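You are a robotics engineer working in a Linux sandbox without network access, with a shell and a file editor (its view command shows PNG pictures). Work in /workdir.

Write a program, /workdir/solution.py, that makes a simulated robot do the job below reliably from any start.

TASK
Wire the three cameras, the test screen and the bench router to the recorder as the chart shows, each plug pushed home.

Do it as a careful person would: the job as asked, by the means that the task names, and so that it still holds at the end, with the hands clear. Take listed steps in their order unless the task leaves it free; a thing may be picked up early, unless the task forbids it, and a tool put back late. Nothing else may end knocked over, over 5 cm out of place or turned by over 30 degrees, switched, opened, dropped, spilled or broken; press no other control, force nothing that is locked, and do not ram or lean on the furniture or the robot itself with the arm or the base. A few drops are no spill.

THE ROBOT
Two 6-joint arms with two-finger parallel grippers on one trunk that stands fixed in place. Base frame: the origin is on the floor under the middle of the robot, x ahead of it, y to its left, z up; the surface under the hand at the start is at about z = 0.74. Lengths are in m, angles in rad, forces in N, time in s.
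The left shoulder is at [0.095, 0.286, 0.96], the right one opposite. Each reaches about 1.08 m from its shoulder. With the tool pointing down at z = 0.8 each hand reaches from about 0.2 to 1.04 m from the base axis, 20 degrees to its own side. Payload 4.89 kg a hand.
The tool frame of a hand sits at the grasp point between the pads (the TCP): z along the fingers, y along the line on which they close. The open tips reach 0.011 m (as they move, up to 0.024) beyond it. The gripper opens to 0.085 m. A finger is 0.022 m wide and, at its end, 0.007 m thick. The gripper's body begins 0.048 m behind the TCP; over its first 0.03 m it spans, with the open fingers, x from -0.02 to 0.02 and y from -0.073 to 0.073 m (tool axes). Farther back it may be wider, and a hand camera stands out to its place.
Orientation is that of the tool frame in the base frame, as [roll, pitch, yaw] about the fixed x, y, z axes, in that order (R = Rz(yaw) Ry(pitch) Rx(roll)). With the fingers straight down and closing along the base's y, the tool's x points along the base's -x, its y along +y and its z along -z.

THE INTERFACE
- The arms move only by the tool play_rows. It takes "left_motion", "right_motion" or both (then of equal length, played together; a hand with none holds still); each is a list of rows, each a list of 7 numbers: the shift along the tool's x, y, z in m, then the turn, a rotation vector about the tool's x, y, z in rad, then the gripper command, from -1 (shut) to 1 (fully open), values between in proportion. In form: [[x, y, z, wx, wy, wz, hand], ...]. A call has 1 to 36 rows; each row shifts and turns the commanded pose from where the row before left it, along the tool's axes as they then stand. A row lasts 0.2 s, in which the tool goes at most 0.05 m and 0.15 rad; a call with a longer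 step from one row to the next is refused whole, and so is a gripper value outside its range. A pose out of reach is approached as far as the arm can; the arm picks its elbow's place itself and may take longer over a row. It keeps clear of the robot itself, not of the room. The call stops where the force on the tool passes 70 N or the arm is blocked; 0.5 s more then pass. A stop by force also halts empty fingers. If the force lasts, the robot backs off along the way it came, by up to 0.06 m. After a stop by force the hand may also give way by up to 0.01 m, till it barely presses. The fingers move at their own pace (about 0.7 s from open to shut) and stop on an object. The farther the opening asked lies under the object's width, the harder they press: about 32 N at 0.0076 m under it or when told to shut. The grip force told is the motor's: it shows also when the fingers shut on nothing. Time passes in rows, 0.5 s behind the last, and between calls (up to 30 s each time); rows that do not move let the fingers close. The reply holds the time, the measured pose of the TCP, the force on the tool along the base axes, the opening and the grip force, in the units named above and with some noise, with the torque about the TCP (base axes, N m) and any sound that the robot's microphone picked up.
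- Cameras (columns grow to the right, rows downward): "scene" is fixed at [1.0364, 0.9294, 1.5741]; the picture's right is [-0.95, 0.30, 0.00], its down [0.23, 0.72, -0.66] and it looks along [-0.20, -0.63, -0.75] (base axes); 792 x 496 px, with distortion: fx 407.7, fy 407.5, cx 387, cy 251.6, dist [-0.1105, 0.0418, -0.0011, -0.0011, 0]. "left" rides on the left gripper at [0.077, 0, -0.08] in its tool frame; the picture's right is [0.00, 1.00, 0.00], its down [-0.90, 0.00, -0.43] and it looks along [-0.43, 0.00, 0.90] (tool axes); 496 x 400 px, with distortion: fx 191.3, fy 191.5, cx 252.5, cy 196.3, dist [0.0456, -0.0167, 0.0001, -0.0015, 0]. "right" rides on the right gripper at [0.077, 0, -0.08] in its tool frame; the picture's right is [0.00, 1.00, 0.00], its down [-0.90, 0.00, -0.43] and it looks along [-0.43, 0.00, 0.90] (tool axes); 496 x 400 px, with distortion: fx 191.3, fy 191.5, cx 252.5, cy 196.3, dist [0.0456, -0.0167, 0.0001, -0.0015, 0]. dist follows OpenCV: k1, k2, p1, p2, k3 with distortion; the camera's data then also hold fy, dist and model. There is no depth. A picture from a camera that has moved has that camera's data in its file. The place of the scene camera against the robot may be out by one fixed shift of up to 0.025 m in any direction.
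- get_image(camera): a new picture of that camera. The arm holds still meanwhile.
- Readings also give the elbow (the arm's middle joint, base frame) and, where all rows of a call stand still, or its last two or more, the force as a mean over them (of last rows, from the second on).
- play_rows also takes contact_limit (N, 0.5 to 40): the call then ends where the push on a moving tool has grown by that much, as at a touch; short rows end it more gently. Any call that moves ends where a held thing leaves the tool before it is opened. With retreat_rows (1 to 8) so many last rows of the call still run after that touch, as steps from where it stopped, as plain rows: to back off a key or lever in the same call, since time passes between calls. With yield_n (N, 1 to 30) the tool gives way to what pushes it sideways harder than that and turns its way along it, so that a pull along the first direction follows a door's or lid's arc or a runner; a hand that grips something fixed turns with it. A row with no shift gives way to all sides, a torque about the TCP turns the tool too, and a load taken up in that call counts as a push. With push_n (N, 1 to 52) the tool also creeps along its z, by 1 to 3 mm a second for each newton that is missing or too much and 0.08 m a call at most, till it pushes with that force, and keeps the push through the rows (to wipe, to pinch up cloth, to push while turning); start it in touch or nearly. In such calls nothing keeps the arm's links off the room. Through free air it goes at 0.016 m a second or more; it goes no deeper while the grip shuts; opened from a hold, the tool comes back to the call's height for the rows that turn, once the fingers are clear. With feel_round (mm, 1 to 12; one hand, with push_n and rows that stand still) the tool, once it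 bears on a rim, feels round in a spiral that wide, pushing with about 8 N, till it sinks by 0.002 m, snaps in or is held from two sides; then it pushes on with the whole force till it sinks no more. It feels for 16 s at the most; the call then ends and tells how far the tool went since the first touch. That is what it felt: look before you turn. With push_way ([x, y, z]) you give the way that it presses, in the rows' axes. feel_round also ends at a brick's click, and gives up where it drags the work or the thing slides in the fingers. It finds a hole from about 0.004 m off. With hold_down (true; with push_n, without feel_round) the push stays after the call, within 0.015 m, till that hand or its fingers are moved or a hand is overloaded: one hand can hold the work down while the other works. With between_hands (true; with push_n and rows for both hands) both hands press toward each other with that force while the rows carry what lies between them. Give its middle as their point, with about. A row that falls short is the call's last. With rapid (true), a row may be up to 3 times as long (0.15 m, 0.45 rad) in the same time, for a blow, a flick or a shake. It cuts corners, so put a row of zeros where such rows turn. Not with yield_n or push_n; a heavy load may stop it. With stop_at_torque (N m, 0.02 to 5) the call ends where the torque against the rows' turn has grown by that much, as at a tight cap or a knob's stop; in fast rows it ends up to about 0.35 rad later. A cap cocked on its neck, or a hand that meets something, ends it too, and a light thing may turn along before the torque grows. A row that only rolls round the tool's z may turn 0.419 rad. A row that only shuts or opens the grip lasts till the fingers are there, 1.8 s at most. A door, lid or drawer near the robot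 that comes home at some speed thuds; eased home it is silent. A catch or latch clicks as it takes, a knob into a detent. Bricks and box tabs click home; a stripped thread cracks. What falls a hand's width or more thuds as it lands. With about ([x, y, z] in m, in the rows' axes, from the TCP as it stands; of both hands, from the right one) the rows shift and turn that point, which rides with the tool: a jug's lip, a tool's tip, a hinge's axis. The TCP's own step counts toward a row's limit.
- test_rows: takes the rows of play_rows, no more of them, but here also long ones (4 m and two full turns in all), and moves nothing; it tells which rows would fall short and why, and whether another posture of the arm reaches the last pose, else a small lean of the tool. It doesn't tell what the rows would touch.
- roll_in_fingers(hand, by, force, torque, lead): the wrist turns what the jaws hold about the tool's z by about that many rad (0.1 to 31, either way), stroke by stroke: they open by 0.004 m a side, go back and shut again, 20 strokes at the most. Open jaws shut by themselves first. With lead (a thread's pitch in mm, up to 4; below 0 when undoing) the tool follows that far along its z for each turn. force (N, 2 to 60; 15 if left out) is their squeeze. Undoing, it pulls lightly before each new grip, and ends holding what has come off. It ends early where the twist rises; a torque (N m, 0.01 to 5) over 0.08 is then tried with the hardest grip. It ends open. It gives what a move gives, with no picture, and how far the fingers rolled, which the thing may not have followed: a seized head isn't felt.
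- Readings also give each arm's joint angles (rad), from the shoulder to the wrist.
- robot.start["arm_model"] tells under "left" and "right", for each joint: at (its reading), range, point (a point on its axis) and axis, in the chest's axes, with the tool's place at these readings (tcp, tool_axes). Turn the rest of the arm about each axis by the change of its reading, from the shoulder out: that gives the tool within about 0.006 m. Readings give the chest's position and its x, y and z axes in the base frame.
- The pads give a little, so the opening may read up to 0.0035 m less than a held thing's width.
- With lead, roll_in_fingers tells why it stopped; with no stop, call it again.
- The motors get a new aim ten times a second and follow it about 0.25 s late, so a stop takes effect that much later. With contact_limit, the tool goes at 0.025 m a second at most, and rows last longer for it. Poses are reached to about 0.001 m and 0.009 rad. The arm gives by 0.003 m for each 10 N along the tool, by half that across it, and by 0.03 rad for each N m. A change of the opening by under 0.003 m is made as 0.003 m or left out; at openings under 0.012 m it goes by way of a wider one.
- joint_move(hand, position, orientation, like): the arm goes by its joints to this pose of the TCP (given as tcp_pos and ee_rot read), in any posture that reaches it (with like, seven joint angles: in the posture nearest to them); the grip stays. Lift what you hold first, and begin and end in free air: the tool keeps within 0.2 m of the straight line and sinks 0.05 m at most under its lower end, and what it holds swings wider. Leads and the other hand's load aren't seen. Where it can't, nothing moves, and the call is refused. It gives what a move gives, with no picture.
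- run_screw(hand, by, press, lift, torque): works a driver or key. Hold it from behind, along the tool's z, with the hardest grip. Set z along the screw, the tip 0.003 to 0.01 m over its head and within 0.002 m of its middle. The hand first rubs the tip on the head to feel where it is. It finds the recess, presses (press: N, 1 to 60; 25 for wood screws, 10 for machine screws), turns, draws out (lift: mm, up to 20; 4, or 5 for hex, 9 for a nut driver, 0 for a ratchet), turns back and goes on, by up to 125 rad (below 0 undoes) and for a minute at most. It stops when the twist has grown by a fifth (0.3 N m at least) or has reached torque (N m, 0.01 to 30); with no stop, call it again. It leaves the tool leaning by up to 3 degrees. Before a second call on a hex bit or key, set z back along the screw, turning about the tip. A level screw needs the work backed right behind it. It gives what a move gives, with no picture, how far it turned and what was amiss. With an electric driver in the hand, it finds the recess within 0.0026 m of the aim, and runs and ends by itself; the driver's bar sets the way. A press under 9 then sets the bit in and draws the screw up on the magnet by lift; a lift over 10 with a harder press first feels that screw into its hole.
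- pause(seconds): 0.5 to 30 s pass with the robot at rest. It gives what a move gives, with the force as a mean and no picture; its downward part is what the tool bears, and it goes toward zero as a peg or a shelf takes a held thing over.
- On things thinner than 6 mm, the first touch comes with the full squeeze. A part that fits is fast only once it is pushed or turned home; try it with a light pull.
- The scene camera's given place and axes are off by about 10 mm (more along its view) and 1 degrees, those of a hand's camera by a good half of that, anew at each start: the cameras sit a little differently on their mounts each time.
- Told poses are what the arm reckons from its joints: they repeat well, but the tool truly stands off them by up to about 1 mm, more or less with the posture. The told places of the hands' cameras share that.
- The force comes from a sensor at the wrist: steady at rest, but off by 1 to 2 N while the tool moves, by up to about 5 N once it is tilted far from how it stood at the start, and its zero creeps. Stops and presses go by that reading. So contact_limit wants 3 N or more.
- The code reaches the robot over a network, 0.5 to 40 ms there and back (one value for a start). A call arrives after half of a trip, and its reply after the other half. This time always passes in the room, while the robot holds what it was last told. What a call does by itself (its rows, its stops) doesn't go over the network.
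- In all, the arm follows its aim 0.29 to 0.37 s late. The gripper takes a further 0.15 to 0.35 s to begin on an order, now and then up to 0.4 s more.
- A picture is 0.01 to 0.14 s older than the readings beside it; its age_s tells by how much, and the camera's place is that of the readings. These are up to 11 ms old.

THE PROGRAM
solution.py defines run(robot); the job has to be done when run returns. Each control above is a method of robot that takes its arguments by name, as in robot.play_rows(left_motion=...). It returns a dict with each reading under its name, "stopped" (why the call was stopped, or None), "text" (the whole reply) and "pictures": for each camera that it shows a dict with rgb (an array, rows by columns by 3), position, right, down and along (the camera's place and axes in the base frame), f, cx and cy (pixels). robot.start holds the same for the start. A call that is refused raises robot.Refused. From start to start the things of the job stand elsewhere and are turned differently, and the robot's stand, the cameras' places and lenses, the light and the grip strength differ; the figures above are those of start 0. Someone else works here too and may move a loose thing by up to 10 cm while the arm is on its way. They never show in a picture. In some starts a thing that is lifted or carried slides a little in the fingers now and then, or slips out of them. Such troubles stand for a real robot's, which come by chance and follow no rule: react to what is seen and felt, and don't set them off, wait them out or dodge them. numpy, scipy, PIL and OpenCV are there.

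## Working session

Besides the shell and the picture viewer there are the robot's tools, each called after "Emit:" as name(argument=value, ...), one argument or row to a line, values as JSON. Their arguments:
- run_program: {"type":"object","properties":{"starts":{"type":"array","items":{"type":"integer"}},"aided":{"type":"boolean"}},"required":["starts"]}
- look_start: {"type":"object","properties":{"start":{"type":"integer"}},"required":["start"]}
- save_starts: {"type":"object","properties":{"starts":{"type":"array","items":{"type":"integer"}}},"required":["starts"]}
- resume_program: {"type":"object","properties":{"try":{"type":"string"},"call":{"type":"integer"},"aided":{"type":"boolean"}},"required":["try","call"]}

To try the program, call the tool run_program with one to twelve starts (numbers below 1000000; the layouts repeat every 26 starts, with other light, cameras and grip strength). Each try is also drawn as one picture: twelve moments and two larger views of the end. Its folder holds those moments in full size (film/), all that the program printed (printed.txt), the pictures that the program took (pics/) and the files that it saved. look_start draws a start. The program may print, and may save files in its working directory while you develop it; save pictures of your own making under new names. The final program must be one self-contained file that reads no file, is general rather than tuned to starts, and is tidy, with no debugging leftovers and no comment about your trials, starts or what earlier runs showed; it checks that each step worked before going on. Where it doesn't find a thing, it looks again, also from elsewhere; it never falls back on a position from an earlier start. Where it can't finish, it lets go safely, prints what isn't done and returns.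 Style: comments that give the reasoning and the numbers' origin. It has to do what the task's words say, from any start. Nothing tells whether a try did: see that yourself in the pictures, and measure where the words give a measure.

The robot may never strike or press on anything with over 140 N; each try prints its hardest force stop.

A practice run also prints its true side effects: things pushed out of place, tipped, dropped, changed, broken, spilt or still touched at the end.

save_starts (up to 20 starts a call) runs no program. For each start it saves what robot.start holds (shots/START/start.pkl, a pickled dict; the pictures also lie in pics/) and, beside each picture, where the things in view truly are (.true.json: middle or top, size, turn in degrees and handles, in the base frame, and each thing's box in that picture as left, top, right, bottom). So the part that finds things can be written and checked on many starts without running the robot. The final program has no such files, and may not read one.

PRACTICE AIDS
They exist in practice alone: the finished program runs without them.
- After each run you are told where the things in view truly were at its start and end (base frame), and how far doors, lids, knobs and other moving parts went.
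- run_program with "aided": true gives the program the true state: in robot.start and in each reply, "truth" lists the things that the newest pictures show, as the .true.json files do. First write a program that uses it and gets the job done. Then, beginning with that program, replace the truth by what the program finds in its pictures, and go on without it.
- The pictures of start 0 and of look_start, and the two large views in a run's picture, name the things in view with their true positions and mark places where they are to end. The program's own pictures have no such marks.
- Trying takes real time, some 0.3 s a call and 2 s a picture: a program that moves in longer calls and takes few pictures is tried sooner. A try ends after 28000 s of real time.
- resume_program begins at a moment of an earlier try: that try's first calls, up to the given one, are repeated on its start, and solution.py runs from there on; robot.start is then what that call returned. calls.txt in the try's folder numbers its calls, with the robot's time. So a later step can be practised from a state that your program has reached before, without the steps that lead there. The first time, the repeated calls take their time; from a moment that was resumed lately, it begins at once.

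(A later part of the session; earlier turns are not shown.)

```bash
cd /workdir && cat build.sh && cat dev/exp3.py && wc -l src/* && cat src/p7_job.py
```

```text
#!/bin/bash
cd /workdir
if [ "$1" = final ]; then cat src/p*.py | grep -v '#D$' > solution.py
else cat src/p*.py dev/show.py dev/hooks.py "$@" > solution.py; fi
python -m py_compile solution.py && wc -l solution.py
AX=np.array([[-0.7072643420864478, 0.7069491851703514, 0.0], [-0.7069491851703514, -0.707264342086448, 0.0], [0.0, 0.0, 0.9999999999999999]]); OR=np.array([0.787605179479701, 0.39728193256597677, 0.7398115725585268]); MOUNT=np.array([-0.0006896704997729131, 0.003966697625156592, 0.004006555707202248, -0.001737450377508079, 0.0031391433029299095, 0.008369466975388873]); SEATED={'CAM 1'}; SEATS={'LOBBY': [-0.23694707908142762, -0.015306849558416933, 0.03975929439430022], 'STAIRS': [-0.1572352196548544, -0.0146193568388841, 0.03958342366371165], 'GATE': [-0.07702801189707001, -0.015155228810326507, 0.0399898227704083], 'CAM 1': [-3.664600253786075e-05, -0.01498553131768113, 0.04002633752819825], 'CAM 2': [0.042087559371798665, -0.01477023151323288, 0.0401250279764981], 'CAM 3': [0.08402681353226706, -0.01477290387977665, 0.03976010681319224], 'SCREEN': [0.1382006910631879, -0.015091734965111611, 0.03991760809164749], 'NET': [0.19004003384105222, -0.014284461652122972, 0.040337020932216555], 'TEST SCREEN': [0.29798703478011124, -0.015156608443666382, 0.04022636949402514], 'ROUTER': [0.4179048240474725, -0.013857093020780831, 0.0402749883358021]}
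def setup(robot):
    job=Job(robot); robot.job=job; arm=job.arm; job.mount=MOUNT
    arm.set_frame(AX,OR); arm.pose=arm.measured(FACING); arm.opening=0.02; job.seated=set(SEATED)
    job.seats={n:Plug(SOCKETS[n][0],np.array(p),FACING,socket=n) for n,p in SEATS.items()}
    pairs=[("LOBBY","CAM 2"),("STAIRS","CAM 3"),("GATE","CAM 1"),("TEST SCREEN","SCREEN"),("ROUTER","NET")]
    job.chart=dict(pairs+[p[::-1] for p in pairs])
    return job
def tr(job,kind):
    job.snap(); log('TRUTH',[(((np.array(t['centre'])-OR)@AX*1000).round(),t['yaw'],t['tilt'],t['foot_top_z']) for t in REC.truth if kind in t['name'] and 'plug' in t['name']])

def _run(robot):
    job=setup(robot); TEST['hardest']=3.0
    global MOST_MOVES
    MOST_MOVES=5
    try: job.wire()
    except GiveUp as e: log(e)
    job.inspect()
   99 src/p0_head.py
  146 src/p1_arm.py
   93 src/p2_view.py
  168 src/p3_bench.py
  349 src/p4_leads.py
  342 src/p5_plan.py
  356 src/p7_job.py
 1553 total
# ------------------------------------------------------------------------------ the job

CAMERA_ON_HAND = np.array([0.077, 0.0, -0.08])
CARRY_HEIGHT = 0.088           # of the TCP: what it holds then passes over seated plugs
CLEAR_HEIGHT = 0.155           # of the TCP: the fingertips then pass over any cord
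SNAG = 7.0                     # N; the force reading wanders by up to 5 N as the hand turns
TOUCH = 4.0                    # N; on a short straight way it wanders by 2 N
HARDEST_PUSH = 48.0            # N; plugs take 45 N at the most
ON_RIM = 0.0065                # a plug that stops farther from home has not found its hole
EMPTY = 0.0008                 # a cord between the shut fingers reads 2.5 mm
MOST_MOVES = 45

# Places of the hand's camera: x, y, z, heading and tilt in degrees. The lookouts are in
# the base frame, over the table, for when the first pictures do not show the bench.
LOOKOUTS = [(0.65, 0.35, 0.50, 0, 25), (0.60, 0.0, 0.50, 0, 25), (0.60, 0.60, 0.50, 30, 25)]
CHART_VIEWS = [(-0.08, -0.09, 0.24, 90, 68), (-0.05, -0.02, 0.33, 90, 62), (-0.14, -0.03, 0.32, 90, 62),
               (0.08, -0.06, 0.31, 105, 62)]
# The survey sees all of the strip from above and from the front, which gives heights.
SURVEY = [(-0.15, -0.10, 0.25, 170, 25), (-0.05, -0.13, 0.26, 90, 0), (0.21, -0.13, 0.26, 90, 0),
          (0.47, -0.13, 0.26, 90, 0), (0.50, -0.29, 0.20, 90, 22), (0.27, -0.29, 0.20, 90, 22),
          (0.03, -0.29, 0.20, 90, 22), (-0.22, -0.29, 0.20, 110, 25)]
# Straight down the devices' fronts, even a black plug at a black front shows on the table.
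OVERHEAD = [(-0.08, -0.03, 0.25, 170, 20), (0.07, -0.025, 0.24, 175, 5), (0.22, -0.025, 0.24, 175, 5),
            (0.24, -0.025, 0.25, 5, 5), (0.39, -0.025, 0.25, 5, 5)]
# Close views with the hand turned many ways tell the camera's seat from the sockets' places.
CALIBRATION = [(-0.12, -0.17, 0.11, 90, 42), (-0.05, -0.17, 0.12, 50, 35), (0.12, -0.15, 0.12, 90, 30),
               (0.10, -0.12, 0.19, 15, 10), (0.35, -0.17, 0.11, 90, 40), (0.33, -0.12, 0.19, 165, 10),
               (0.10, -0.17, 0.12, 135, 35)]


class Job:
    """The left arm does the work: it alone reaches all of the sockets."""

    def __init__(self, robot):
        self.robot = robot
        self.arm = Arm(robot, "left")
        self.mount = np.zeros(6)
        self.seats, self.chart = {}, {}          # by socket: a plug at home; the other end's socket
        self.seated, self.proud = set(), set()   # sockets with a plug; those where it is not home
        self.misses = []                         # how far to the right of the aim plugs went in

    # Looking

    def snap(self, camera="left"):
        picture = self.robot.get_image(camera=camera)["pictures"][camera]
        return View(picture, self.arm, self.mount, camera == "left")

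    def look_from(self, x, y, z, heading, tilt):
        """A picture from this place of the camera, or from as near to it as the arm gets."""
        pose = Pose(np.array([x, y, z]), np.radians(heading), np.radians(tilt))
        self.arm.move(self.arm.within_reach(pose.moved(-pose.R @ CAMERA_ON_HAND)), settle=2)
        return self.snap()

    def find_bench(self):
        """Place the bench frame to a few millimetres: by the leads, then by the sockets."""
        arm = self.arm
        base = arm.axes, arm.origin
        views = [View(picture, arm, on_hand=False) for picture in self.robot.start["pictures"].values()]
        for lookout in [None] + LOOKOUTS:
            if lookout:
                arm.set_frame(*base)
                views = [self.look_from(*lookout), self.snap("scene")]
            strip = find_strip(views)
            if not strip:
                continue
            middle, heading = strip
            heading += np.pi * (np.cross(level(heading), arm.shoulder - middle)[2] > 0)
            arm.set_frame(turned("Z", heading), arm.origin + middle)
            for x in (-0.08, 0.05, -0.2):
                row = find_row(self.look_from(x, -0.10, 0.30, 90, 25))
                if row:
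                    arm.set_frame(arm.axes @ turned("Z", row[1]), arm.origin + arm.axes @ row[0])
                    return
        raise GiveUp("the row of sockets was not found")

    def read_chart(self):
        """The chart lists the cameras as they stand, from the left. Its screen and network
        lines need no reading: each of those plugs fits just one socket of the recorder."""
        table = np.zeros((3, 3))
        for place in CHART_VIEWS:
            seen = chart_digits(self.look_from(*place))
            table += seen * (seen.max(1, keepdims=True) > 0.6)
            (second, _), (first, order) = sorted((table[range(3), order].sum(), order)
                                                 for order in itertools.permutations(range(3)))[-2:]
            log('chart', order, first - second, seen.max(1)) #D
            if first - second > 0.45:
                break
        if first - second < 0.15:
            raise GiveUp("the chart could not be read")
        pairs = [(camera, RECORDER[k]) for camera, k in zip(("LOBBY", "STAIRS", "GATE"), order)]
        pairs += [("TEST SCREEN", "SCREEN"), ("ROUTER", "NET")]
        self.chart = dict(pairs + [pair[::-1] for pair in pairs])

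    def measure_sockets(self):
        """Find every socket to a millimetre, and set the bench frame by them."""
        arm = self.arm
        views = [self.look_from(*place) for place in SURVEY + CALIBRATION]
        places = np.array([x for _, x in SOCKETS.values()])
        sockets = np.outer(places, level(0)) + SOCKET_HEIGHT * UP
        self.mount, sockets, counts = adjust(views, arm, self.mount, sockets, 0.016)
        views += [self.look_from(x + 0.02, -0.17, 0.12, 90, 35) for x in places[counts < 2]]
        self.mount, sockets, counts = adjust(views, arm, self.mount, sockets, 0.004)
        if (counts >= 2).sum() < 7:
            raise GiveUp("the sockets could not be made out")
        slope = np.polyfit(places, sockets, 1)[0]
        turn = turned("Z", np.arctan2(slope[1], slope[0]))
        origin = sockets.mean(0) - turn @ [places.mean(), 0, SOCKET_HEIGHT]
        arm.set_frame(arm.axes @ turn, arm.origin + arm.axes @ origin)
        for (name, (kind, _)), mouth in zip(SOCKETS.items(), (sockets - origin) @ turn):
            self.seats[name] = Plug(kind, mouth - KINDS[kind].length / 2 * INWARD, FACING, socket=name)
        log('mount', self.mount, 'origin', arm.origin, 'counts', counts) #D
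        arm.opening = 0.02
        arm.move(arm.pose.at_height(CLEAR_HEIGHT))

    def survey(self):
        """The leads as they lie now. While a loose one is missing or unclear, it looks
        from overhead as well, and then all over again from a little aside."""
        mark('survey') #D
        views, aside = [], np.array([0.04, -0.02, 0.01, 0, 0])
        for places, fresh in ((SURVEY, True), (OVERHEAD, False), (SURVEY + aside, True)):
            views = ([] if fresh else views) + [read_colours(self.look_from(*place)) for place in places]
            space = Space(views)
            # Black shows less clearly than the other colours in the devices' shadow.
            self.seated = {name for name in self.seated
                           if space.occupancy(self.seats[name]) > (0.42 if SOCKETS[name][0] == "black" else 0.65)}
            self.proud &= self.seated
            leads = [lead for kind in KINDS for lead in find_leads(
                space, views, kind, [self.seats[name] for name in sorted(self.seated) if SOCKETS[name][0] == kind])]
            log('  seen', ' '.join(f'{l.doubt:.0f}' + (f'+{l.margin:.0f}' if l.margin < 30 else '') for l in leads), checked(leads, len(views))) #D
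            if len(leads) == len(SOCKETS) // 2 and all(end.doubt < (35 if fresh else 60) for end in loose_ends(leads)):
                break
        log('  leads', [show(l) for l in leads]); keep('survey', leads=leads, seated=set(self.seated), seats=self.seats) #D
        return leads

    def inspect(self):
        """Note the seated plugs that stand out farther than a plug at home does."""
        mark('inspect') #D
        views = [read_colours(self.look_from(*place)) for place in OVERHEAD + SURVEY[3::-1]]
        for name in self.seated:
            plug, quality = fit_plug(self.seats[name], views)
            log('  inspect', name, round(quality, 2), ((plug.p - self.seats[name].p) * 1000).round(1)) #D
            if quality > 0.5 and self.seats[name].p[1] - plug.p[1] > 0.002:     # twice the fit's error
                self.proud.add(name)

    # Handling

    def take(self, move):
        """Look closely and take hold. Returns the grasp as it came out, or None."""
        arm, grasp, lead = self.arm, move.grasp, move.lead
        mark('close') #D
        x, y, _ = grasp.pose.backed(-0.02).p
        views = [read_colours(self.look_from(x, min(y - 0.07, -0.15), 0.175, 90, 10))]
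        hover = grasp.pose.backed(0.06)
        arm.opening = grasp.opening
        arm.move(arm.pose.at_height(CLEAR_HEIGHT), arm.within_reach(hover.at_height(CLEAR_HEIGHT)))
        arm.move(hover, guard=SNAG, settle=2)
        views.append(read_colours(self.snap()))
        # Someone may have moved the lead since the survey.
        line = np.vstack([lead.plug.along(np.linspace(-0.01, 0.01, 5)), lead.cord])
        line = line[np.linalg.norm(line - grasp.pose.p, axis=1) < 0.05]
        log('  there', [round(float(colour_along(view, lead.plug.kind, line)), 2) for view in views]) #D
        if colour_along(views[-1], lead.plug.kind, line) < 0.5:
            return None
        if grasp.use != "cord" and not lead.plug.socket:
            plug, quality = fit_plug(grasp.plug, views)
            log('  close', round(quality, 2), show(plug), 'error', error(plug)) #D
            if quality < 0.3 or np.linalg.norm((plug.p - grasp.plug.p)[:2]) > 0.006:
                return None
            grasp = grasp._replace(pose=carried(grasp.pose, grasp.plug, plug).at_height(
                grasp.pose.p[2] + lift_of(plug) - lift_of(grasp.plug)), plug=plug)
        arm.move(grasp.pose.backed(0.02), guard=TOUCH, settle=1)
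        arm.move(grasp.pose, guard=TOUCH, settle=1)
        if np.linalg.norm(arm.measured().p - grasp.pose.p) > (0.003 if grasp.use == "cord" else 0.005):
            return None
        arm.grip(0.0)
        pose, plug = arm.measured(), grasp.plug
        if grasp.use == "cord":
            return grasp._replace(pose=pose) if EMPTY < arm.width < 0.008 else None
        if abs(arm.width - plug.size.width) > (0.0012 if move.goal.socket else 0.0035):
            return None
        # The fingers have centred the plug between them and turned it their way.
        across = pose.R[:, 1]
        plug = plug._replace(p=plug.p - ((plug.p - pose.p) @ across) * across, heading=pose.heading)
        return grasp._replace(pose=pose, plug=plug)

    def let_go(self):
        """Open a little, so as not to brush the neighbours, and draw the hand away."""
        arm = self.arm
        if not arm.opening:
            arm.grip(max(arm.width + 0.008, 0.013))
        arm.move(arm.measured().backed(0.05), guard=SNAG)
        arm.move(arm.within_reach(arm.pose.at_height(CLEAR_HEIGHT)), guard=SNAG)

    def carry(self, pose, turned_by=1.0):
        """Take what the hand holds to over this pose, having turned it by that share of
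        the way; False if it snagged or fell."""
        arm = self.arm
        start = arm.measured().backed(0.025)
        lifted, over = start.at_height(CARRY_HEIGHT), pose.at_height(CARRY_HEIGHT)
        lifted = lifted.moved(np.clip(over.p - lifted.p, -0.02, 0.02))
        lifted.p[1] = min(lifted.p[1], -0.06)
        midway = over._replace(p=lifted.toward(over, turned_by).p)
        path = [start, arm.within_reach(lifted), arm.within_reach(midway), over]
        return arm.move(*path, guard=SNAG) and arm.width > EMPTY

    def press(self, home, free, hardest):
        """Push the plug in by 2 mm steps, giving way to the socket's sides, till it bears
        after its click or is stuck. home is the hand's y with the plug at home, free the
        force reading in free air. Returns how far short of home it is."""
        arm = self.arm
        for _ in range(24):
            clicked = arm.clicked
            aside = np.clip((arm.force - free) * [1, 0, 1], -4, 4) * GIVE / 2
            arm.move(arm.pose.moved(0.002 * INWARD + aside), pressing=True)
            short = home - arm.measured().p[1]
            limit = 15 if clicked or short > ON_RIM else hardest
            if free[1] - arm.force[1] > limit or short < -0.006 or arm.width < EMPTY:
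                break
        arm.move(arm.measured(), pressing=True)
        return short

    def insert(self, home, seat):
        """Push the held plug home. Returns how far short it is: 0 once it has clicked."""
        arm = self.arm
        # The push tips a plug's nose down, which jams it, so it starts 2 degrees up.
        home = home.tilted(np.radians(2), seat.tip)
        front = home.moved([np.median(self.misses or 0), -0.019, 0])
        if not arm.move(front.moved(-0.01 * INWARD), front, guard=SNAG, settle=1):
            return np.inf
        arm.move(front, settle=2)
        mark('front'); self.snap(); log('  front', error_near(front)) #D
        free, arm.clicked = arm.force, False
        # A plug slides in the fingers once the push is about as hard as their grip.
        hardest = 0.8 * arm.read("grasp_force")
        hardest = TEST.get('hardest', hardest) #D
        short = self.press(home.p[1], free, hardest)
        if not arm.clicked and short > ON_RIM and arm.width > EMPTY:
            arm.feel(INWARD)
            short = self.press(home.p[1], free, hardest)
        if not arm.clicked and abs(short) < ON_RIM and arm.width > EMPTY:
            before = arm.pose.p[1]
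            arm.move(arm.pose.tilted(np.radians(6), seat.along(seat.half[0])), turn=0.04)
            short = self.press(home.p[1] + arm.pose.p[1] - before, free, hardest)
        if arm.clicked:
            self.misses.append(arm.pose.p[0] - home.p[0])
        return 0.0 if arm.clicked else max(abs(short), 0.001)

    def shove(self, seat):
        """Let go of a plug that is part way in and push it on by its shoulders, with the
        fingers on either side of its sleeve; True if it is home then."""
        arm = self.arm
        arm.grip(seat.size.width + 0.008)
        pose = arm.measured()
        shoulder = np.array([pose.p[0], *seat.along(-seat.half[0])[1:]])
        home = pose._replace(p=shoulder - pose.R @ [-FINGER_HALF, 0, FINGER_END])
        arm.move(home.moved(-0.014 * INWARD), step=0.01)
        arm.grip(0.0092)
        arm.move(arm.pose, settle=2)
        arm.clicked = False
        short = self.press(home.p[1], arm.force, HARDEST_PUSH)
        log('  shove', short, arm.clicked) #D
        arm.move(arm.pose.moved(-0.002 * INWARD))
        arm.grip(0.016)
        return arm.clicked or abs(short) < 0.001

    def draw_back(self):
        """Draw the held plug straight out of, or away from, its socket."""
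        self.arm.move(self.arm.measured().moved(-0.03 * INWARD), step=0.002)

    def deliver(self, move, grasp):
        """Bring the held plug to its goal; False if it had to go back, or was lost."""
        arm, socket, goal = self.arm, move.lead.plug.socket, move.goal
        there = carried(grasp.pose, grasp.plug, goal)
        if socket and not goal.socket:
            self.proud.add(socket)               # till a survey shows that it is out
            self.draw_back()
        if not goal.socket:
            done = self.carry(there)
        # Turning early lets the slack of a closing loop bulge away from the devices.
        elif socket or self.carry(there.moved(-0.04 * INWARD), 0.4 if move.lead.other.socket else 1.0):
            self.seated.add(goal.socket)
            self.proud.add(goal.socket)
            short = 0.001 if socket else self.insert(there, goal)
            if short == 0 or short < ON_RIM and arm.width > EMPTY and self.shove(goal):
                self.proud.remove(goal.socket)
            if short < ON_RIM:
                return goal.socket not in self.proud
            self.draw_back()
            done = False
        else:
            done = False
        if not done and not socket and arm.width > EMPTY:
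            there = grasp.pose
            self.carry(there)
        if arm.width > EMPTY:
            arm.move(arm.pose.at_height(there.p[2] + 0.001), guard=TOUCH)
        return done

    def mend(self, leads, failures):
        """A move that pushes a proud plug home or takes one out of a wrong socket, or None."""
        for lead in leads:
            for end in (lead, lead.reversed()):
                plug = end.plug
                wrong = (plug.socket and plug.socket not in RECORDER and end.other.socket in RECORDER
                         and self.chart[plug.socket] != end.other.socket and end.margin > 16 and end.doubt < 30)
                if wrong or plug.socket in self.proud:
                    grasps = [plug_grasp(plug, tilt, 0, play) for tilt in TILTS[1:] for play in (0.010, 0.006)]
                    points = lead_points([other for other in leads if other is not lead])
                    aside = Plug(plug.kind, np.array([plug.p[0] - 0.03, -0.11, plug.half[2]]), 0.8 * np.pi)
                    for grasp in clear_grasps(self.arm, grasps, points, failures)[:1]:
                        if grasp.cost < 10:      # else it has failed three times
                            return Move(end, aside if wrong else plug, grasp, 0.0)
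        return None

    def wire(self):
        """Survey, make the best move, and survey again, till all is seen to be in."""
        failures, shifted, idle = [], [], 0
        for count in range(MOST_MOVES):
            leads = self.survey()
            move = self.mend(leads, failures)
            if not move and len(self.seated) == len(SOCKETS):
                self.inspect()
                move = self.mend(leads, failures)
                if not move:
                    return
            move = move or Planner(self.arm, leads, self.seats, self.chart).best_move(failures, shifted)
            idle = 0 if move else idle + 1
            if idle > 2:
                raise GiveUp("no way was found to get hold of what is left")
            if move:
                log('MOVE', count, show(move.lead.plug), '->', show(move.goal), round(move.cost, 2), move.grasp.use, np.degrees(move.grasp.pose[1:]).round(), round(move.grasp.cost, 2)); keep('move', move=move) #D
                grasp = self.take(move)
                if not (grasp and self.deliver(move, grasp)):
                    log('  FAILED') #D
                    failures.append(move.grasp)
                else:
                    shifted = [] if move.goal.socket else shifted + [move.goal]
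                self.let_go()
        raise GiveUp("too many moves were needed")


def run(robot):
    job = Job(robot)
    robot.job = job #D
    try:
        Arm(robot, "right").move(Pose(np.array([0.33, -0.50, 0.38]), 0.0))     # out of the way
        job.find_bench()
        job.read_chart()
        job.measure_sockets()
        job.wire()
    except (GiveUp, robot.Refused) as reason:
        print(f"Stopped: {reason}.")
        job.let_go()
    missing = [name for name in SOCKETS if name not in job.seated - job.proud]
    print(f"Not done: no plug is home in {', '.join(missing)}." if missing else "All ten plugs are home.")
```

```bash
cd /workdir && cat src/p0_head.py src/p1_arm.py
```

```text
"""Wire three cameras, a test screen and a router to a recorder, as the chart shows."""
import itertools
from collections import namedtuple

import cv2
import numpy as np
from scipy import ndimage
from scipy.optimize import least_squares
from scipy.spatial import cKDTree
from scipy.spatial.transform import Rotation

# All geometry is in the bench frame, in metres: the origin is on the table under the
# recorder's CAM 1 socket, x runs to the right along the row of devices, y into their
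# fronts, z up. Where that frame lies is found anew from the pictures. The sizes below
# are those of the equipment, measured in calibrated hand-camera pictures.

TABLE_HEIGHT = 0.74            # in the base frame, from the robot's description
TABLE_FRONT, TABLE_RIGHT = -0.218, 0.615
UP = np.array([0.0, 0.0, 1.0])
INWARD = np.array([0.0, 1.0, 0.0])
FACING = np.pi / 2             # heading of a plug that points into its socket

# A plug is a rounded box with a metal nose before it and a sleeve behind it. Its own
# axes: x toward the nose, y across, z up.
Kind = namedtuple("Kind", "length width height rounding nose leads")
KINDS = {
    "yellow": Kind(0.030, 0.013, 0.013, 0.0035, 0.010, 3),
    "black": Kind(0.030, 0.021, 0.012, 0.0020, 0.009, 1),
    "blue": Kind(0.028, 0.015, 0.013, 0.0012, 0.013, 1),
}
SLEEVE = 0.010
CORD_LENGTH, CORD_RADIUS = 0.356, 0.0022     # from sleeve to sleeve

SOCKET_HEIGHT = 0.040
SOCKETS = {                    # name: (kind, place along the row)
    "LOBBY": ("yellow", -0.237), "STAIRS": ("yellow", -0.157), "GATE": ("yellow", -0.077),
    "CAM 1": ("yellow", 0.0), "CAM 2": ("yellow", 0.042), "CAM 3": ("yellow", 0.084),
    "SCREEN": ("black", 0.138), "NET": ("blue", 0.190),
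    "TEST SCREEN": ("black", 0.298), "ROUTER": ("blue", 0.418),
}
RECORDER = ("CAM 1", "CAM 2", "CAM 3", "SCREEN", "NET")

# What the hand has to keep clear of, as boxes (x0, x1, y0, y1, z0, z1).
DEVICES = np.array(
    [(x - 0.032, x + 0.032, 0.0, 0.07, 0.0, 0.066) for x in (-0.237, -0.157, -0.077)]
    + [(x - 0.027, x + 0.027, 0.017, 0.07, 0.066, 0.129) for x in (-0.237, -0.157, -0.077)]
    + [(-0.025, 0.223, 0.0, 0.11, 0.0, 0.066),       # recorder
       (0.249, 0.348, 0.0, 0.07, 0.0, 0.066),        # screen's foot
       (0.245, 0.351, 0.037, 0.07, 0.066, 0.142),    # screen
       (0.368, 0.468, 0.0, 0.07, 0.0, 0.066),        # router
       (0.378, 0.458, 0.048, 0.06, 0.066, 0.138),    # its aerials
       (-0.6, 0.7, 0.13, 0.5, 0.0, 0.28)])           # the chart and leaflet behind the row


class GiveUp(Exception):
    """The job cannot go on."""


def unit(v):
    return v / np.maximum(np.linalg.norm(v, axis=-1, keepdims=True), 1e-12)


def wrap(angle):
    return (angle + np.pi) % (2 * np.pi) - np.pi


def near_facing(heading):
    """The same heading within half a turn of FACING, as the wrist's last joint needs it."""
    return FACING + wrap(heading - FACING)


def level(heading):
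    return np.array([np.cos(heading), np.sin(heading), 0.0])


def turned(axes, *angles):
    """Rotation matrix of successive turns about the moving axes named."""
    return Rotation.from_euler(axes, angles if len(angles) > 1 else angles[0]).as_matrix()


def ramp(value, zero, one):
    return np.clip((value - zero) / (one - zero), 0, 1)


def box_gap(out):
    """Distance to a box from how far a point lies outside it along each axis."""
    return np.linalg.norm(np.maximum(out, 0), axis=-1) + np.minimum(out.max(-1), 0)


def device_gap(points):
    """Distance from each point to the nearest device, negative inside one."""
    p = np.asarray(points)[..., None, :]
    return box_gap(np.maximum(DEVICES[:, 0::2] - p, p - DEVICES[:, 1::2])).min(-1)


def table_margin(point):
    return min(point[1] - TABLE_FRONT, TABLE_RIGHT - point[0])


# ------------------------------------------------------------------------------ the arm

FULL_OPENING = 0.0853
FINGER_END, FINGER_HALF = 0.024, 0.011   # tips beyond the TCP when nearly shut; half width
GIVE = 0.0003                            # m that the arm yields for each newton


class Pose(namedtuple("Pose", "p heading tilt lean", defaults=(0.0, 0.0))):
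    """A pose of the TCP. The hand's camera looks along the heading; tilt swings the
    fingers from straight down toward it, and lean rolls the hand about it."""

    @property
    def R(self):
        return turned("ZXY", self.heading, self.lean, -self.tilt) * [-1.0, 1.0, -1.0]

    def moved(self, shift):
        return self._replace(p=self.p + shift)

    def backed(self, distance):
        return self.moved(-distance * self.R[:, 2])

    def at_height(self, z):
        return self._replace(p=np.array([self.p[0], self.p[1], z]))

    def tilted(self, angle, about):
        pose = self._replace(tilt=self.tilt + angle)
        return pose._replace(p=about + pose.R @ ((self.p - about) @ self.R))

    def toward(self, other, share):
        return Pose(*(a + (b - a) * share for a, b in zip(self, other)))


def finger_outline(z, opening):
    """Half depth, and inner and outer half width, of the gripper at tool height z."""
    zs = [-0.17, -0.095, -0.080, -0.065, -0.050, -0.022, -0.015, FINGER_END]
    half = opening / 2
    depth = np.interp(z, zs, [0.038, 0.038, 0.02, 0.02, 0.02, 0.015, 0.014, FINGER_HALF])
    outer = np.interp(z, zs, [0.038, 0.045, 0.070, 0.070, 0.052 + half / 2,
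                              0.030 + half, 0.014 + half, 0.013 + half])
    return depth, np.where(z > -0.048, half, 0.0), outer


class Arm:
    """One arm, moved by poses in the bench frame."""

    def __init__(self, robot, side):
        self.robot, self.side, self.reply = robot, side, robot.start
        self.axes, self.origin = np.eye(3), TABLE_HEIGHT * UP
        self.opening, self.clicked = FULL_OPENING, False
        self.pose = self.measured(0.0)
        model = robot.start["arm_model"][side]
        point, axis = np.array(model["point"]), np.array(model["axis"])
        across = lambda v, a: np.linalg.norm(np.cross(v, a))
        self.shoulder = point[0] + robot.start["chest position"]
        self.span = across(point[3] - point[1], axis[1]) + across(point[4] - point[3], axis[1])
        self.side_step = (point[6] - point[0]) @ axis[1]
        self.wrist_link = (point[6] - point[4]) @ axis[5]
        self.hand_length = abs((model["tcp"] - point[5]) @ axis[6])
        self.roll_range = model["range"][6]

    def set_frame(self, axes, origin):
        turn = Rotation.from_matrix(axes.T @ self.axes).as_rotvec()[2]
        self.axes, self.origin = axes, origin
        self.pose = self.measured(self.pose.heading + turn)

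    def read(self, name):
        return np.array(self.reply[f"{self.side}_{name}"])

    def measured(self, near=None):
        near = self.pose.heading if near is None else near
        R = self.axes.T @ Rotation.from_euler("xyz", self.read("ee_rot")).as_matrix()
        heading, lean, tilt = Rotation.from_matrix(R * [-1.0, 1.0, -1.0]).as_euler("ZXY")
        return Pose((self.read("tcp_pos") - self.origin) @ self.axes,
                    near + wrap(heading - near), -tilt, lean)

    @property
    def force(self):
        return self.read("wrist_force") @ self.axes

    @property
    def width(self):
        return float(self.read("grip_width"))

    def spare_reach(self, pose):
        """How far the elbow is from stretched at this pose (m); -1 if the last joint
        would pass its stop. The wrist's three axes give this in closed form."""
        R = pose.R
        wrist = pose.p - self.hand_length * R[:, 2] - (self.shoulder - self.origin) @ self.axes
        out = max(np.hypot(wrist[0], wrist[1]), 0.2)
        swing = np.arctan2(wrist[1], wrist[0]) - np.arcsin(self.side_step / out)
        hinge = level(swing + np.pi / 2)
        roll = np.arctan2(-np.cross(hinge, R[:, 1]) @ R[:, 2], hinge @ R[:, 1])
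        ahead = np.arctan2(self.axes[0, 1], self.axes[0, 0])
        rough = pose.heading - ahead - wrap(swing - ahead)
        roll = rough + wrap(roll - rough)
        if not self.roll_range[0] + 0.1 < roll < self.roll_range[1] - 0.1:
            return -1.0
        return self.span - np.linalg.norm(wrist - self.wrist_link * unit(np.cross(R[:, 2], hinge)))

    def within_reach(self, pose):
        """The pose, drawn toward the shoulder as far as it takes to reach it."""
        home = unit(((self.shoulder - self.origin) @ self.axes - pose.p) * [1, 1, 0])
        for _ in range(60):
            if not -1 < self.spare_reach(pose) < 0.008:
                break
            pose = pose.moved(0.005 * home)
        return pose

    def play(self, rows, **options):
        grip = 2 * self.opening / FULL_OPENING - 1
        rows = [[*map(float, row), float(grip)] for row in rows]
        self.reply = self.robot.play_rows(**{f"{self.side}_motion": rows}, **options)
        self.clicked |= any(line.startswith("heard") and "snap" in line for line in self.reply["text"].splitlines())

    def move(self, *goals, step=0.04, turn=0.14, guard=None, settle=0, pressing=False):
        """Go through the poses in straight lines; False if a touch or a stop ended it.
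        Rows add to the commanded pose, which under load leads the measured one: so a
        pressing move starts from the last command, a free one from the reading."""
        path = [self.pose if pressing else self.measured()]
        for goal in goals:
            last = path[-1]
            angle = np.linalg.norm(np.subtract(goal[1:], last[1:])) * (1 + abs(np.sin(goal.lean)))
            count = int(max(np.linalg.norm(goal.p - last.p) / step, angle / turn)) + 1
            path += [last.toward(goal, (k + 1) / count) for k in range(count)]
        path += [path[-1]] * settle
        frames = [pose.R for pose in path]
        rows = [np.r_[(b.p - a.p) @ Ra, Rotation.from_matrix(Ra.T @ Rb).as_rotvec()]
                for a, b, Ra, Rb in zip(path, path[1:], frames, frames[1:])]
        for first in range(0, len(rows), 36):
            self.play(rows[first:first + 36], **({"contact_limit": guard} if guard else {}))
            if self.reply["stopped"]:
                self.pose = self.measured(path[min(first + 18, len(rows))].heading)
                return False
        self.pose = path[-1]
        return True

    def feel(self, way):
        """Feel round for the hole whose rim the held thing bears on, pressing this way."""
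        self.play([np.zeros(6)] * 5, push_n=14, feel_round=4, push_way=[*map(float, way @ self.pose.R)])
        self.pose = self.measured()

    def grip(self, opening):
        self.opening = opening
        self.play([np.zeros(6)])
```

Emit:
resume_program(
  try="011_start2",
  call=98,
  aided=true,
)

```text
start 2: the program ran to its end; ended at 599 s after 284 calls; force stops 0; side effects: none; picture: runs/012_start2/film.png
truly, at the start (base frame, m): yellow video lead middle [0.682, 0.555, 0.743]; yellow video plug middle [0.827, 0.692, 0.746], turned -47.0 degrees; yellow video plug middle [0.536, 0.418, 0.746], turned 133.0 degrees; yellow video lead middle [0.853, 0.493, 0.743]; yellow video plug middle [1.005, 0.623, 0.746], turned -49.0 degrees; yellow video plug middle [0.701, 0.363, 0.746], turned 131.0 degrees; yellow video lead middle [0.706, 0.424, 0.743]; yellow video plug middle [0.841, 0.571, 0.746], turned -42.0 degrees; yellow video plug middle [0.571, 0.277, 0.746], turned 138.0 degrees; black screen lead middle [0.471, 0.212, 0.743]; black screen plug middle [0.601, 0.364, 0.746], turned -41.0 degrees; black screen plug middle [0.341, 0.061, 0.746], turned 139.0 degrees; blue network lead middle [0.443, 0.288, 0.743]; blue network plug middle [0.592, 0.424, 0.746], turned -48.0 degrees; blue network plug middle [0.293, 0.151, 0.746], turned 132.0 degrees
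truly, at the end (base frame, m): yellow video lead middle [0.714, 0.53, 0.755]; yellow video plug middle [0.819, 0.69, 0.746], turned -46.0 degrees; yellow video plug middle [0.717, 0.35, 0.779], turned -135.0 degrees; yellow video lead middle [0.804, 0.522, 0.749]; yellow video plug middle [0.975, 0.605, 0.746], turned -71.0 degrees; yellow video plug middle [0.746, 0.38, 0.779], turned -136.0 degrees; yellow video lead middle [0.747, 0.561, 0.752]; yellow video plug middle [0.88, 0.611, 0.746], turned -102.0 degrees; yellow video plug middle [0.776, 0.409, 0.78], turned -135.0 degrees; black screen lead middle [0.522, 0.3, 0.751]; black screen plug middle [0.678, 0.312, 0.779], turned -135.0 degrees; black screen plug middle [0.401, 0.155, 0.746], turned 158.0 degrees; blue network lead middle [0.472, 0.274, 0.752]; blue network plug middle [0.644, 0.273, 0.78], turned -135.0 degrees; sample lamp middle [1.262, 0.633, 0.888], turned -135.0 degrees; wiring chart middle [1.057, 0.309, 0.873], turned -141.0 degrees
```

```bash
cd /workdir && cut -c1-220 runs/012_start2/log.txt | grep -v "leads" | head -80; grep -n "heard" -r runs/012_start2/calls.txt | head; head -5 runs/012_start2/calls.txt; cat dev/hooks.py
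```

```text
  seen 9 7 7 7 12+28 
MOVE 0 bla(156,-107,6 h185 p-1) -> SCREEN 0.33 push [185.  25.   0.] 0.0
      17 185  p [157.8 -87.2 108.3] F [ 0.2  0.1 -0.1] w 20.8 0.1 
      19 189  p [ 192.3 -103.6  155.6] F [0.5 0.5 0.2] w 30.7 0.0 
      20 192 {'contact_limit': 7.0} p [ 191.7 -104.3   82.6] F [0.4 0.6 0.7] w 30.7 0.1 
  there [0.91, 1.0]
  close 0.98 bla(156,-107,6 h185 p-2) error [ 0.6  1.8  0.1  0.5 -1.6  0.   0.3]
      22 195 {'contact_limit': 4.0} p [ 174.9 -105.4   45.3] F [0.5 0.5 0.1] w 30.7 0.0 
      23 197 {'contact_limit': 4.0} p [ 166.2 -106.    27.9] F [0.4 0.5 0.3] w 30.7 0.0 
      24 198  p [ 166.2 -106.    28. ] F [0.4 0.6 0.4] w 20.8 33.8 
      25 204 {'contact_limit': 7.0} p [138.  -64.6  88.4] F [ 0.7 -1.  -0.3] w 21.3 33.8 
      26 206 {'contact_limit': 7.0} p [138.  -45.2  59.9] F [ 1.1 -0.8 -0.1] w 21.3 34.4 
      27 208  p [137.6 -44.3  60.9] F [ 1.1 -0.6 -0.4] w 21.3 33.9 
  front [137.8 -32.2  39.2  90.    0. ]
      29 209  p [138.3 -42.8  60.9] F [ 0.8 -0.8 -0.4] w 21.3 33.9 
      30 209  p [138.2 -40.6  60.9] F [ 0.6 -0.8 -0.1] w 21.3 33.9 
      31 210  p [138.4 -38.4  60.5] F [ 0.9 -0.9 -0.4] w 21.3 33.7 
      32 211  p [138.4 -36.5  61.4] F [ 0.8 -2.7  1.4] w 21.3 33.6 
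      33 212  p [138.5 -35.6  61.7] F [ 0.6 -5.4  0.9] w 21.3 33.8 
      34 213  p [138.2 -34.6  61.6] F [ 1.8 -7.5  1.2] w 21.3 33.5 
      35 214  p [137.9 -33.4  61.8] F [  1.2 -11.4   0.7] w 21.3 33.7 
      36 214  p [137.7 -32.8  61.9] F [  2.  -14.3   0.5] w 21.3 34.1 
      37 215  p [138.  -31.6  62. ] F [  1.6 -16.9   0.5] w 21.3 33.4 
      38 216  p [138.  -30.4  61.7] F [-1.3  3.6 -2.6] w 21.3 33.9 
      39 217  p [137.9 -32.7  58.5] F [-2.1  4.8 -2.1] w 21.3 33.2 
      40 218  p [137.8 -32.6  58.6] F [ 0.5 -0.2  0.2] w 21.3 33.9 
      41 219  p [137.7 -32.5  58.7] F [ 1.1 -6.9  0.8] w 21.3 33.8 
      42 220  p [137.9 -32.5  58.7] F [-0.4  1.8  0.1] w 21.3 34.6 
      43 222  p [138.3 -33.4  58.9] F [ 1.1 -0.4  0. ] w 28.9 0.0 
      44 223  p [138.  -65.5  55.9] F [ 0.8 -0.5  0.4] w 28.9 0.1 
      45 224  p [137.9 -65.6  55.7] F [ 1.1 -0.5  0.3] w 9.9 0.1 
      46 226  p [137.9 -65.6  55.6] F [ 0.8 -0.5  0.1] w 9.9 0.1 
      47 226  p [137.8 -63.3  55.5] F [ 0.7 -0.6  0.1] w 9.9 0.0 
      48 227  p [138.1 -60.9  55.5] F [ 0.8 -0.8  0.3] w 9.9 0.0 
      49 228  p [138.9 -59.4  55.5] F [ 0.7 -0.8  0.3] w 9.9 0.1 
      50 229  p [138.6 -57.1  55.6] F [ 0.4 -0.8  0.1] w 9.9 0.0 
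      51 230  p [138.1 -55.6  55.6] F [ 0.  -4.   0.4] w 9.9 0.8 
      52 231  p [138.2 -55.4  55.7] F [ 0.8 -7.3  0.7] w 9.9 1.0 
      53 232  p [138.  -55.1  55.5] F [  0.9 -13.5   1.2] w 9.9 0.2 
      54 232  p [138.1 -55.2  55.2] F [  1.5 -20.    1.4] w 9.9 0.1 
      55 233  p [137.9 -53.6  55.8] F [  1.6 -17.7   1. ] w 9.9 0.2 ['heard: snap']
      56 234  p [137.9 -52.5  56. ] F [  1.  -23.5   2.4] w 9.9 0.3 
      57 235  p [137.9 -53.   55.9] F [ 0.1 -3.5  0.8] w 9.9 0.1 
  shove 0.0009671453908531996 True
      58 236  p [138.4 -53.1  55.9] F [ 0.8 -1.2  0.4] w 9.9 0.1 
      59 237  p [138.4 -53.1  55.9] F [ 0.7 -1.1  0.3] w 16.1 0.0 
      60 240 {'contact_limit': 7.0} p [137.8 -78.1  99.8] F [ 0.8 -0.4  0. ] w 16.1 0.1 
      61 242 {'contact_limit': 7.0} p [138.5 -76.8 155.6] F [ 1.  -0.8 -0.3] w 16.1 0.0 
  seen 10 8 7 10 11+21 
MOVE 1 blu(121,-156,7 h178 p1) -> NET -0.22 push [178.  25.   0.] 0.0
      78 277  p [ 123.8 -136.1  108. ] F [ 0.1 -0.4 -0.3] w 16.1 0.0 
      80 280  p [ 157.9 -157.   154.9] F [0.4 0.6 0.2] w 24.7 0.1 
      81 284 {'contact_limit': 7.0} p [ 158.  -157.4   82.6] F [0.3 0.6 0.7] w 24.7 0.0 
  there [1.0, 1.0]
  close 0.86 blu(121,-156,6 h178 p-0) error [ 0.4  1.6 -0.1  1.2 -0.   0.  -1. ]
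      83 287 {'contact_limit': 4.0} p [ 141.5 -156.5   46.3] F [0.4 0.4 0.8] w 24.7 0.1 
      84 288 {'contact_limit': 4.0} p [ 133.1 -156.    27.6] F [0.3 0.6 0.5] w 24.7 0.2 
      85 290  p [ 133.1 -156.    27.7] F [0.1 0.1 0.3] w 14.8 33.9 
      86 296 {'contact_limit': 7.0} p [190.2 -66.9  87.7] F [ 0.5 -0.8  0. ] w 15.1 33.6 
      87 299 {'contact_limit': 7.0} p [190.4 -44.7  60.6] F [ 1.  -1.1  0.2] w 15.1 34.1 
      88 300  p [189.8 -46.1  60.5] F [ 1. -1.  0.] w 15.1 34.1 
  front [190.1 -32.8  39.9  90.   -2. ]
      90 301  p [189.9 -44.   60.5] F [ 0.7 -0.8 -0.1] w 15.1 33.9 
      91 302  p [189.9 -41.6  60.4] F [ 1.  -1.  -0.1] w 15.1 33.6 
      92 302  p [189.6 -39.6  60.1] F [ 0.4 -2.1 -0.9] w 15.1 33.8 
      93 303  p [190.  -38.7  60.1] F [ 1.5 -3.9 -0.5] w 15.1 33.6 
      94 304  p [189.6 -36.9  60.1] F [ 0.8 -4.7  0.1] w 15.1 34.1 
      95 305  p [189.5 -35.2  60.2] F [ 1.8 -6.2 -0.2] w 15.1 34.1 
      96 306  p [189.6 -34.1  60.2] F [ 1.3 -9.1 -0.4] w 14.8 33.9 
      97 307  p [189.6 -32.5  60.2] F [ 0.9 -9.6 -0.2] w 14.8 33.2 
      98 308  p [189.6 -32.3  60.2] F [ 0.8 -1.5 -0.5] w 14.8 33.1 
      99 309  p [189.6 -34.2  58.6] F [0.6 1.3 5.1] w 14.8 33.7 
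      100 310  p [189.5 -34.2  58.6] F [ 4.2 -6.4  3.2] w 14.8 33.7 
      101 311  p [189.5 -34.2  58.6] F [ 1.3 -0.6  0. ] w 14.8 33.4 
      102 312  p [189.5 -34.2  58.7] F [ 0.9 -0.6  0.3] w 22.9 0.0 
      103 313  p [189.4 -65.2  54.7] F [ 0.8 -0.8  0.3] w 22.9 0.1 
      104 315  p [189.3 -65.2  54.7] F [ 1.1 -0.6  0.1] w 9.9 0.0 
      105 316  p [189.6 -63.8  54.3] F [ 1.  -0.8 -0.3] w 9.9 0.1 
      106 317  p [189.9 -61.6  54.2] F [ 0.9 -0.6 -0.2] w 9.9 0.1 
      107 318  p [189.1 -59.8  54.3] F [ 1.2 -0.9  0.2] w 9.9 0.1 
1 3.6 s play_rows
2 6.7 s play_rows
3 6.8 s get_image
4 9.1 s play_rows
5 9.1 s get_image

# ---- development hooks
import pickle, traceback, time
LOG=open('log.txt','w')
np.set_printoptions(precision=4,suppress=True,linewidth=200)
def log(*a):
    print(*a,file=LOG); LOG.flush()
REC=None
def mark(tag): REC.tag=tag
def plain(x):
    if isinstance(x,tuple) and hasattr(x,'_fields'): return {'__':type(x).__name__,'v':[plain(y) for y in x]}
    if isinstance(x,list): return [plain(y) for y in x]
    if isinstance(x,dict): return {k:plain(y) for k,y in x.items()}
    return x
def keep(tag,**k):
    pickle.dump(dict(note=tag,call=REC.calls,axes=REC.job.arm.axes,origin=REC.job.arm.origin,mount=REC.job.mount,**plain(k)),REC.f); REC.f.flush()
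def error(p):
    T=[x for x in truthplugs(REC.truth,(REC.job.arm.axes,REC.job.arm.origin)) if x.kind==p.kind]
    if not T: return None
    tr=min(T,key=lambda x:np.linalg.norm(x.p-p.p))
    return np.r_[(p.p-tr.p)*1000,np.degrees([wrap(p.heading-tr.heading),p.pitch,tr.pitch,p.roll])].round(1)
def error_near(pose):
    T=truthplugs(REC.truth,(REC.job.arm.axes,REC.job.arm.origin))
    if not T: return None
    tr=min(T,key=lambda x:np.linalg.norm(x.p-pose.backed(-0.02).p))
    return np.r_[tr.p*1000,np.degrees([wrap(tr.heading),tr.pitch])].round(1)
TR=[]; TEST={}
def checked(leads,n): return audit(leads,TR[-n:],(REC.job.arm.axes,REC.job.arm.origin))
class Rec:
    def __init__(s,robot):
        s.r=robot; s.start=robot.start; s.Refused=robot.Refused; s.last={k:v for k,v in robot.start.items() if k!='pictures'}; s.f=open('rec.pkl','wb'); s.n=0; s.calls=0
        pickle.dump(s.last,s.f); s.job=None; s.tag=''; s.truth=None
    def get_image(s,camera):
        r=s.r.get_image(camera=camera); s.calls+=1
        p=dict(r['pictures'][camera]); p['rgb']=cv2.imencode('.png',p['rgb'])[1]
        j=s.job
        pickle.dump(dict(cam=camera,tag=s.tag,pic=p,last=s.last,truth=r.get('truth'),call=s.calls,axes=j.arm.axes,origin=j.arm.origin,mount=j.mount),s.f); s.f.flush(); s.n+=1; s.truth=r.get('truth'); TR.append(s.truth)
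        return r
    def play_rows(s,**k):
        r=s.r.play_rows(**k); s.last={k:v for k,v in r.items() if k!='pictures'}; s.calls+=1
        extra=[l for l in r['text'].split('\n') if not l.startswith(('time','left_','right_','chest','left joints','right joints'))]
        a=s.job.arm
        if s.tag not in('','survey','inspect') or r['stopped'] or 'heard' in r['text']:
            log('     ',s.calls,round(r['time']),{q:v for q,v in k.items() if 'motion' not in q and 'way' not in q} or '','p',((r['left_tcp_pos']-a.origin)@a.axes*1000).round(1),'F',(r['left_wrist_force']@a.axes).round(1),'w',round(r['left_grip_width']*1000,1),r['left_grasp_force'],extra or '')
        return r
    def pause(s,**k):
        r=s.r.pause(**k); s.last={k:v for k,v in r.items() if k!='pictures'}; s.calls+=1; return r
_run=run
def run(robot):
    global REC
    REC=Rec(robot)
    try: _run(REC)
    except Exception:
        log(traceback.format_exc()); print(traceback.format_exc()[-600:])
```

```bash
cd /workdir && cut -c1-160 runs/012_start2/log.txt | grep -E "MOVE|shove|snap|FAILED|inspect|front" 
```

```text
MOVE 0 bla(156,-107,6 h185 p-1) -> SCREEN 0.33 push [185.  25.   0.] 0.0
  front [137.8 -32.2  39.2  90.    0. ]
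      55 233  p [137.9 -53.6  55.8] F [  1.6 -17.7   1. ] w 9.9 0.2 ['heard: snap']
  shove 0.0009671453908531996 True
MOVE 1 blu(121,-156,7 h178 p1) -> NET -0.22 push [178.  25.   0.] 0.0
  front [190.1 -32.8  39.9  90.   -2. ]
      113 323  p [188.9 -51.3  54.7] F [  1.6 -11.    0.6] w 9.9 0.0 ['heard: snap']
  shove 0.0005735704018739671 True
MOVE 2 yel(85,-35,7 h-7 p-2) -> yel(85,-85,6 h0 p0) 0.41 shift [-7.  5. 17.] 0.79
MOVE 3 yel(86,-84,7 h-6 p-1) -> CAM 2 0.17 push [-6. 25.  0.] 0.0
  front [ 42.4 -33.5  39.2  89.   -3. ]
      199 471  p [ 41.4 -54.7  54.3] F [  1.2 -10.1   0.8] w 6.8 6.5 ['heard: snap']
  shove 0.0014255833653463168 True
MOVE 4 yel(161,-191,7 h0 p-1) -> CAM 3 -0.68 push [ 0. 25.  0.] 0.0
  front [ 84.1 -34.2  39.2  89.   -2. ]
      260 563  p [ 83.7 -53.2  55.7] F [  2.1 -18.9   1.8] w 6.8 6.2 ['heard: snap']
  shove 0.0013601432960402698 True
  inspect CAM 3 0.9 [-0.   0.4 -0. ]
  inspect CAM 1 0.92 [0.1 0.6 0.3]
  inspect CAM 2 0.91 [-0.2  0.1 -0.5]
  inspect SCREEN 0.91 [-0.3 -0.  -0.9]
  inspect NET 0.86 [-0.5  1.3 -0.2]
```

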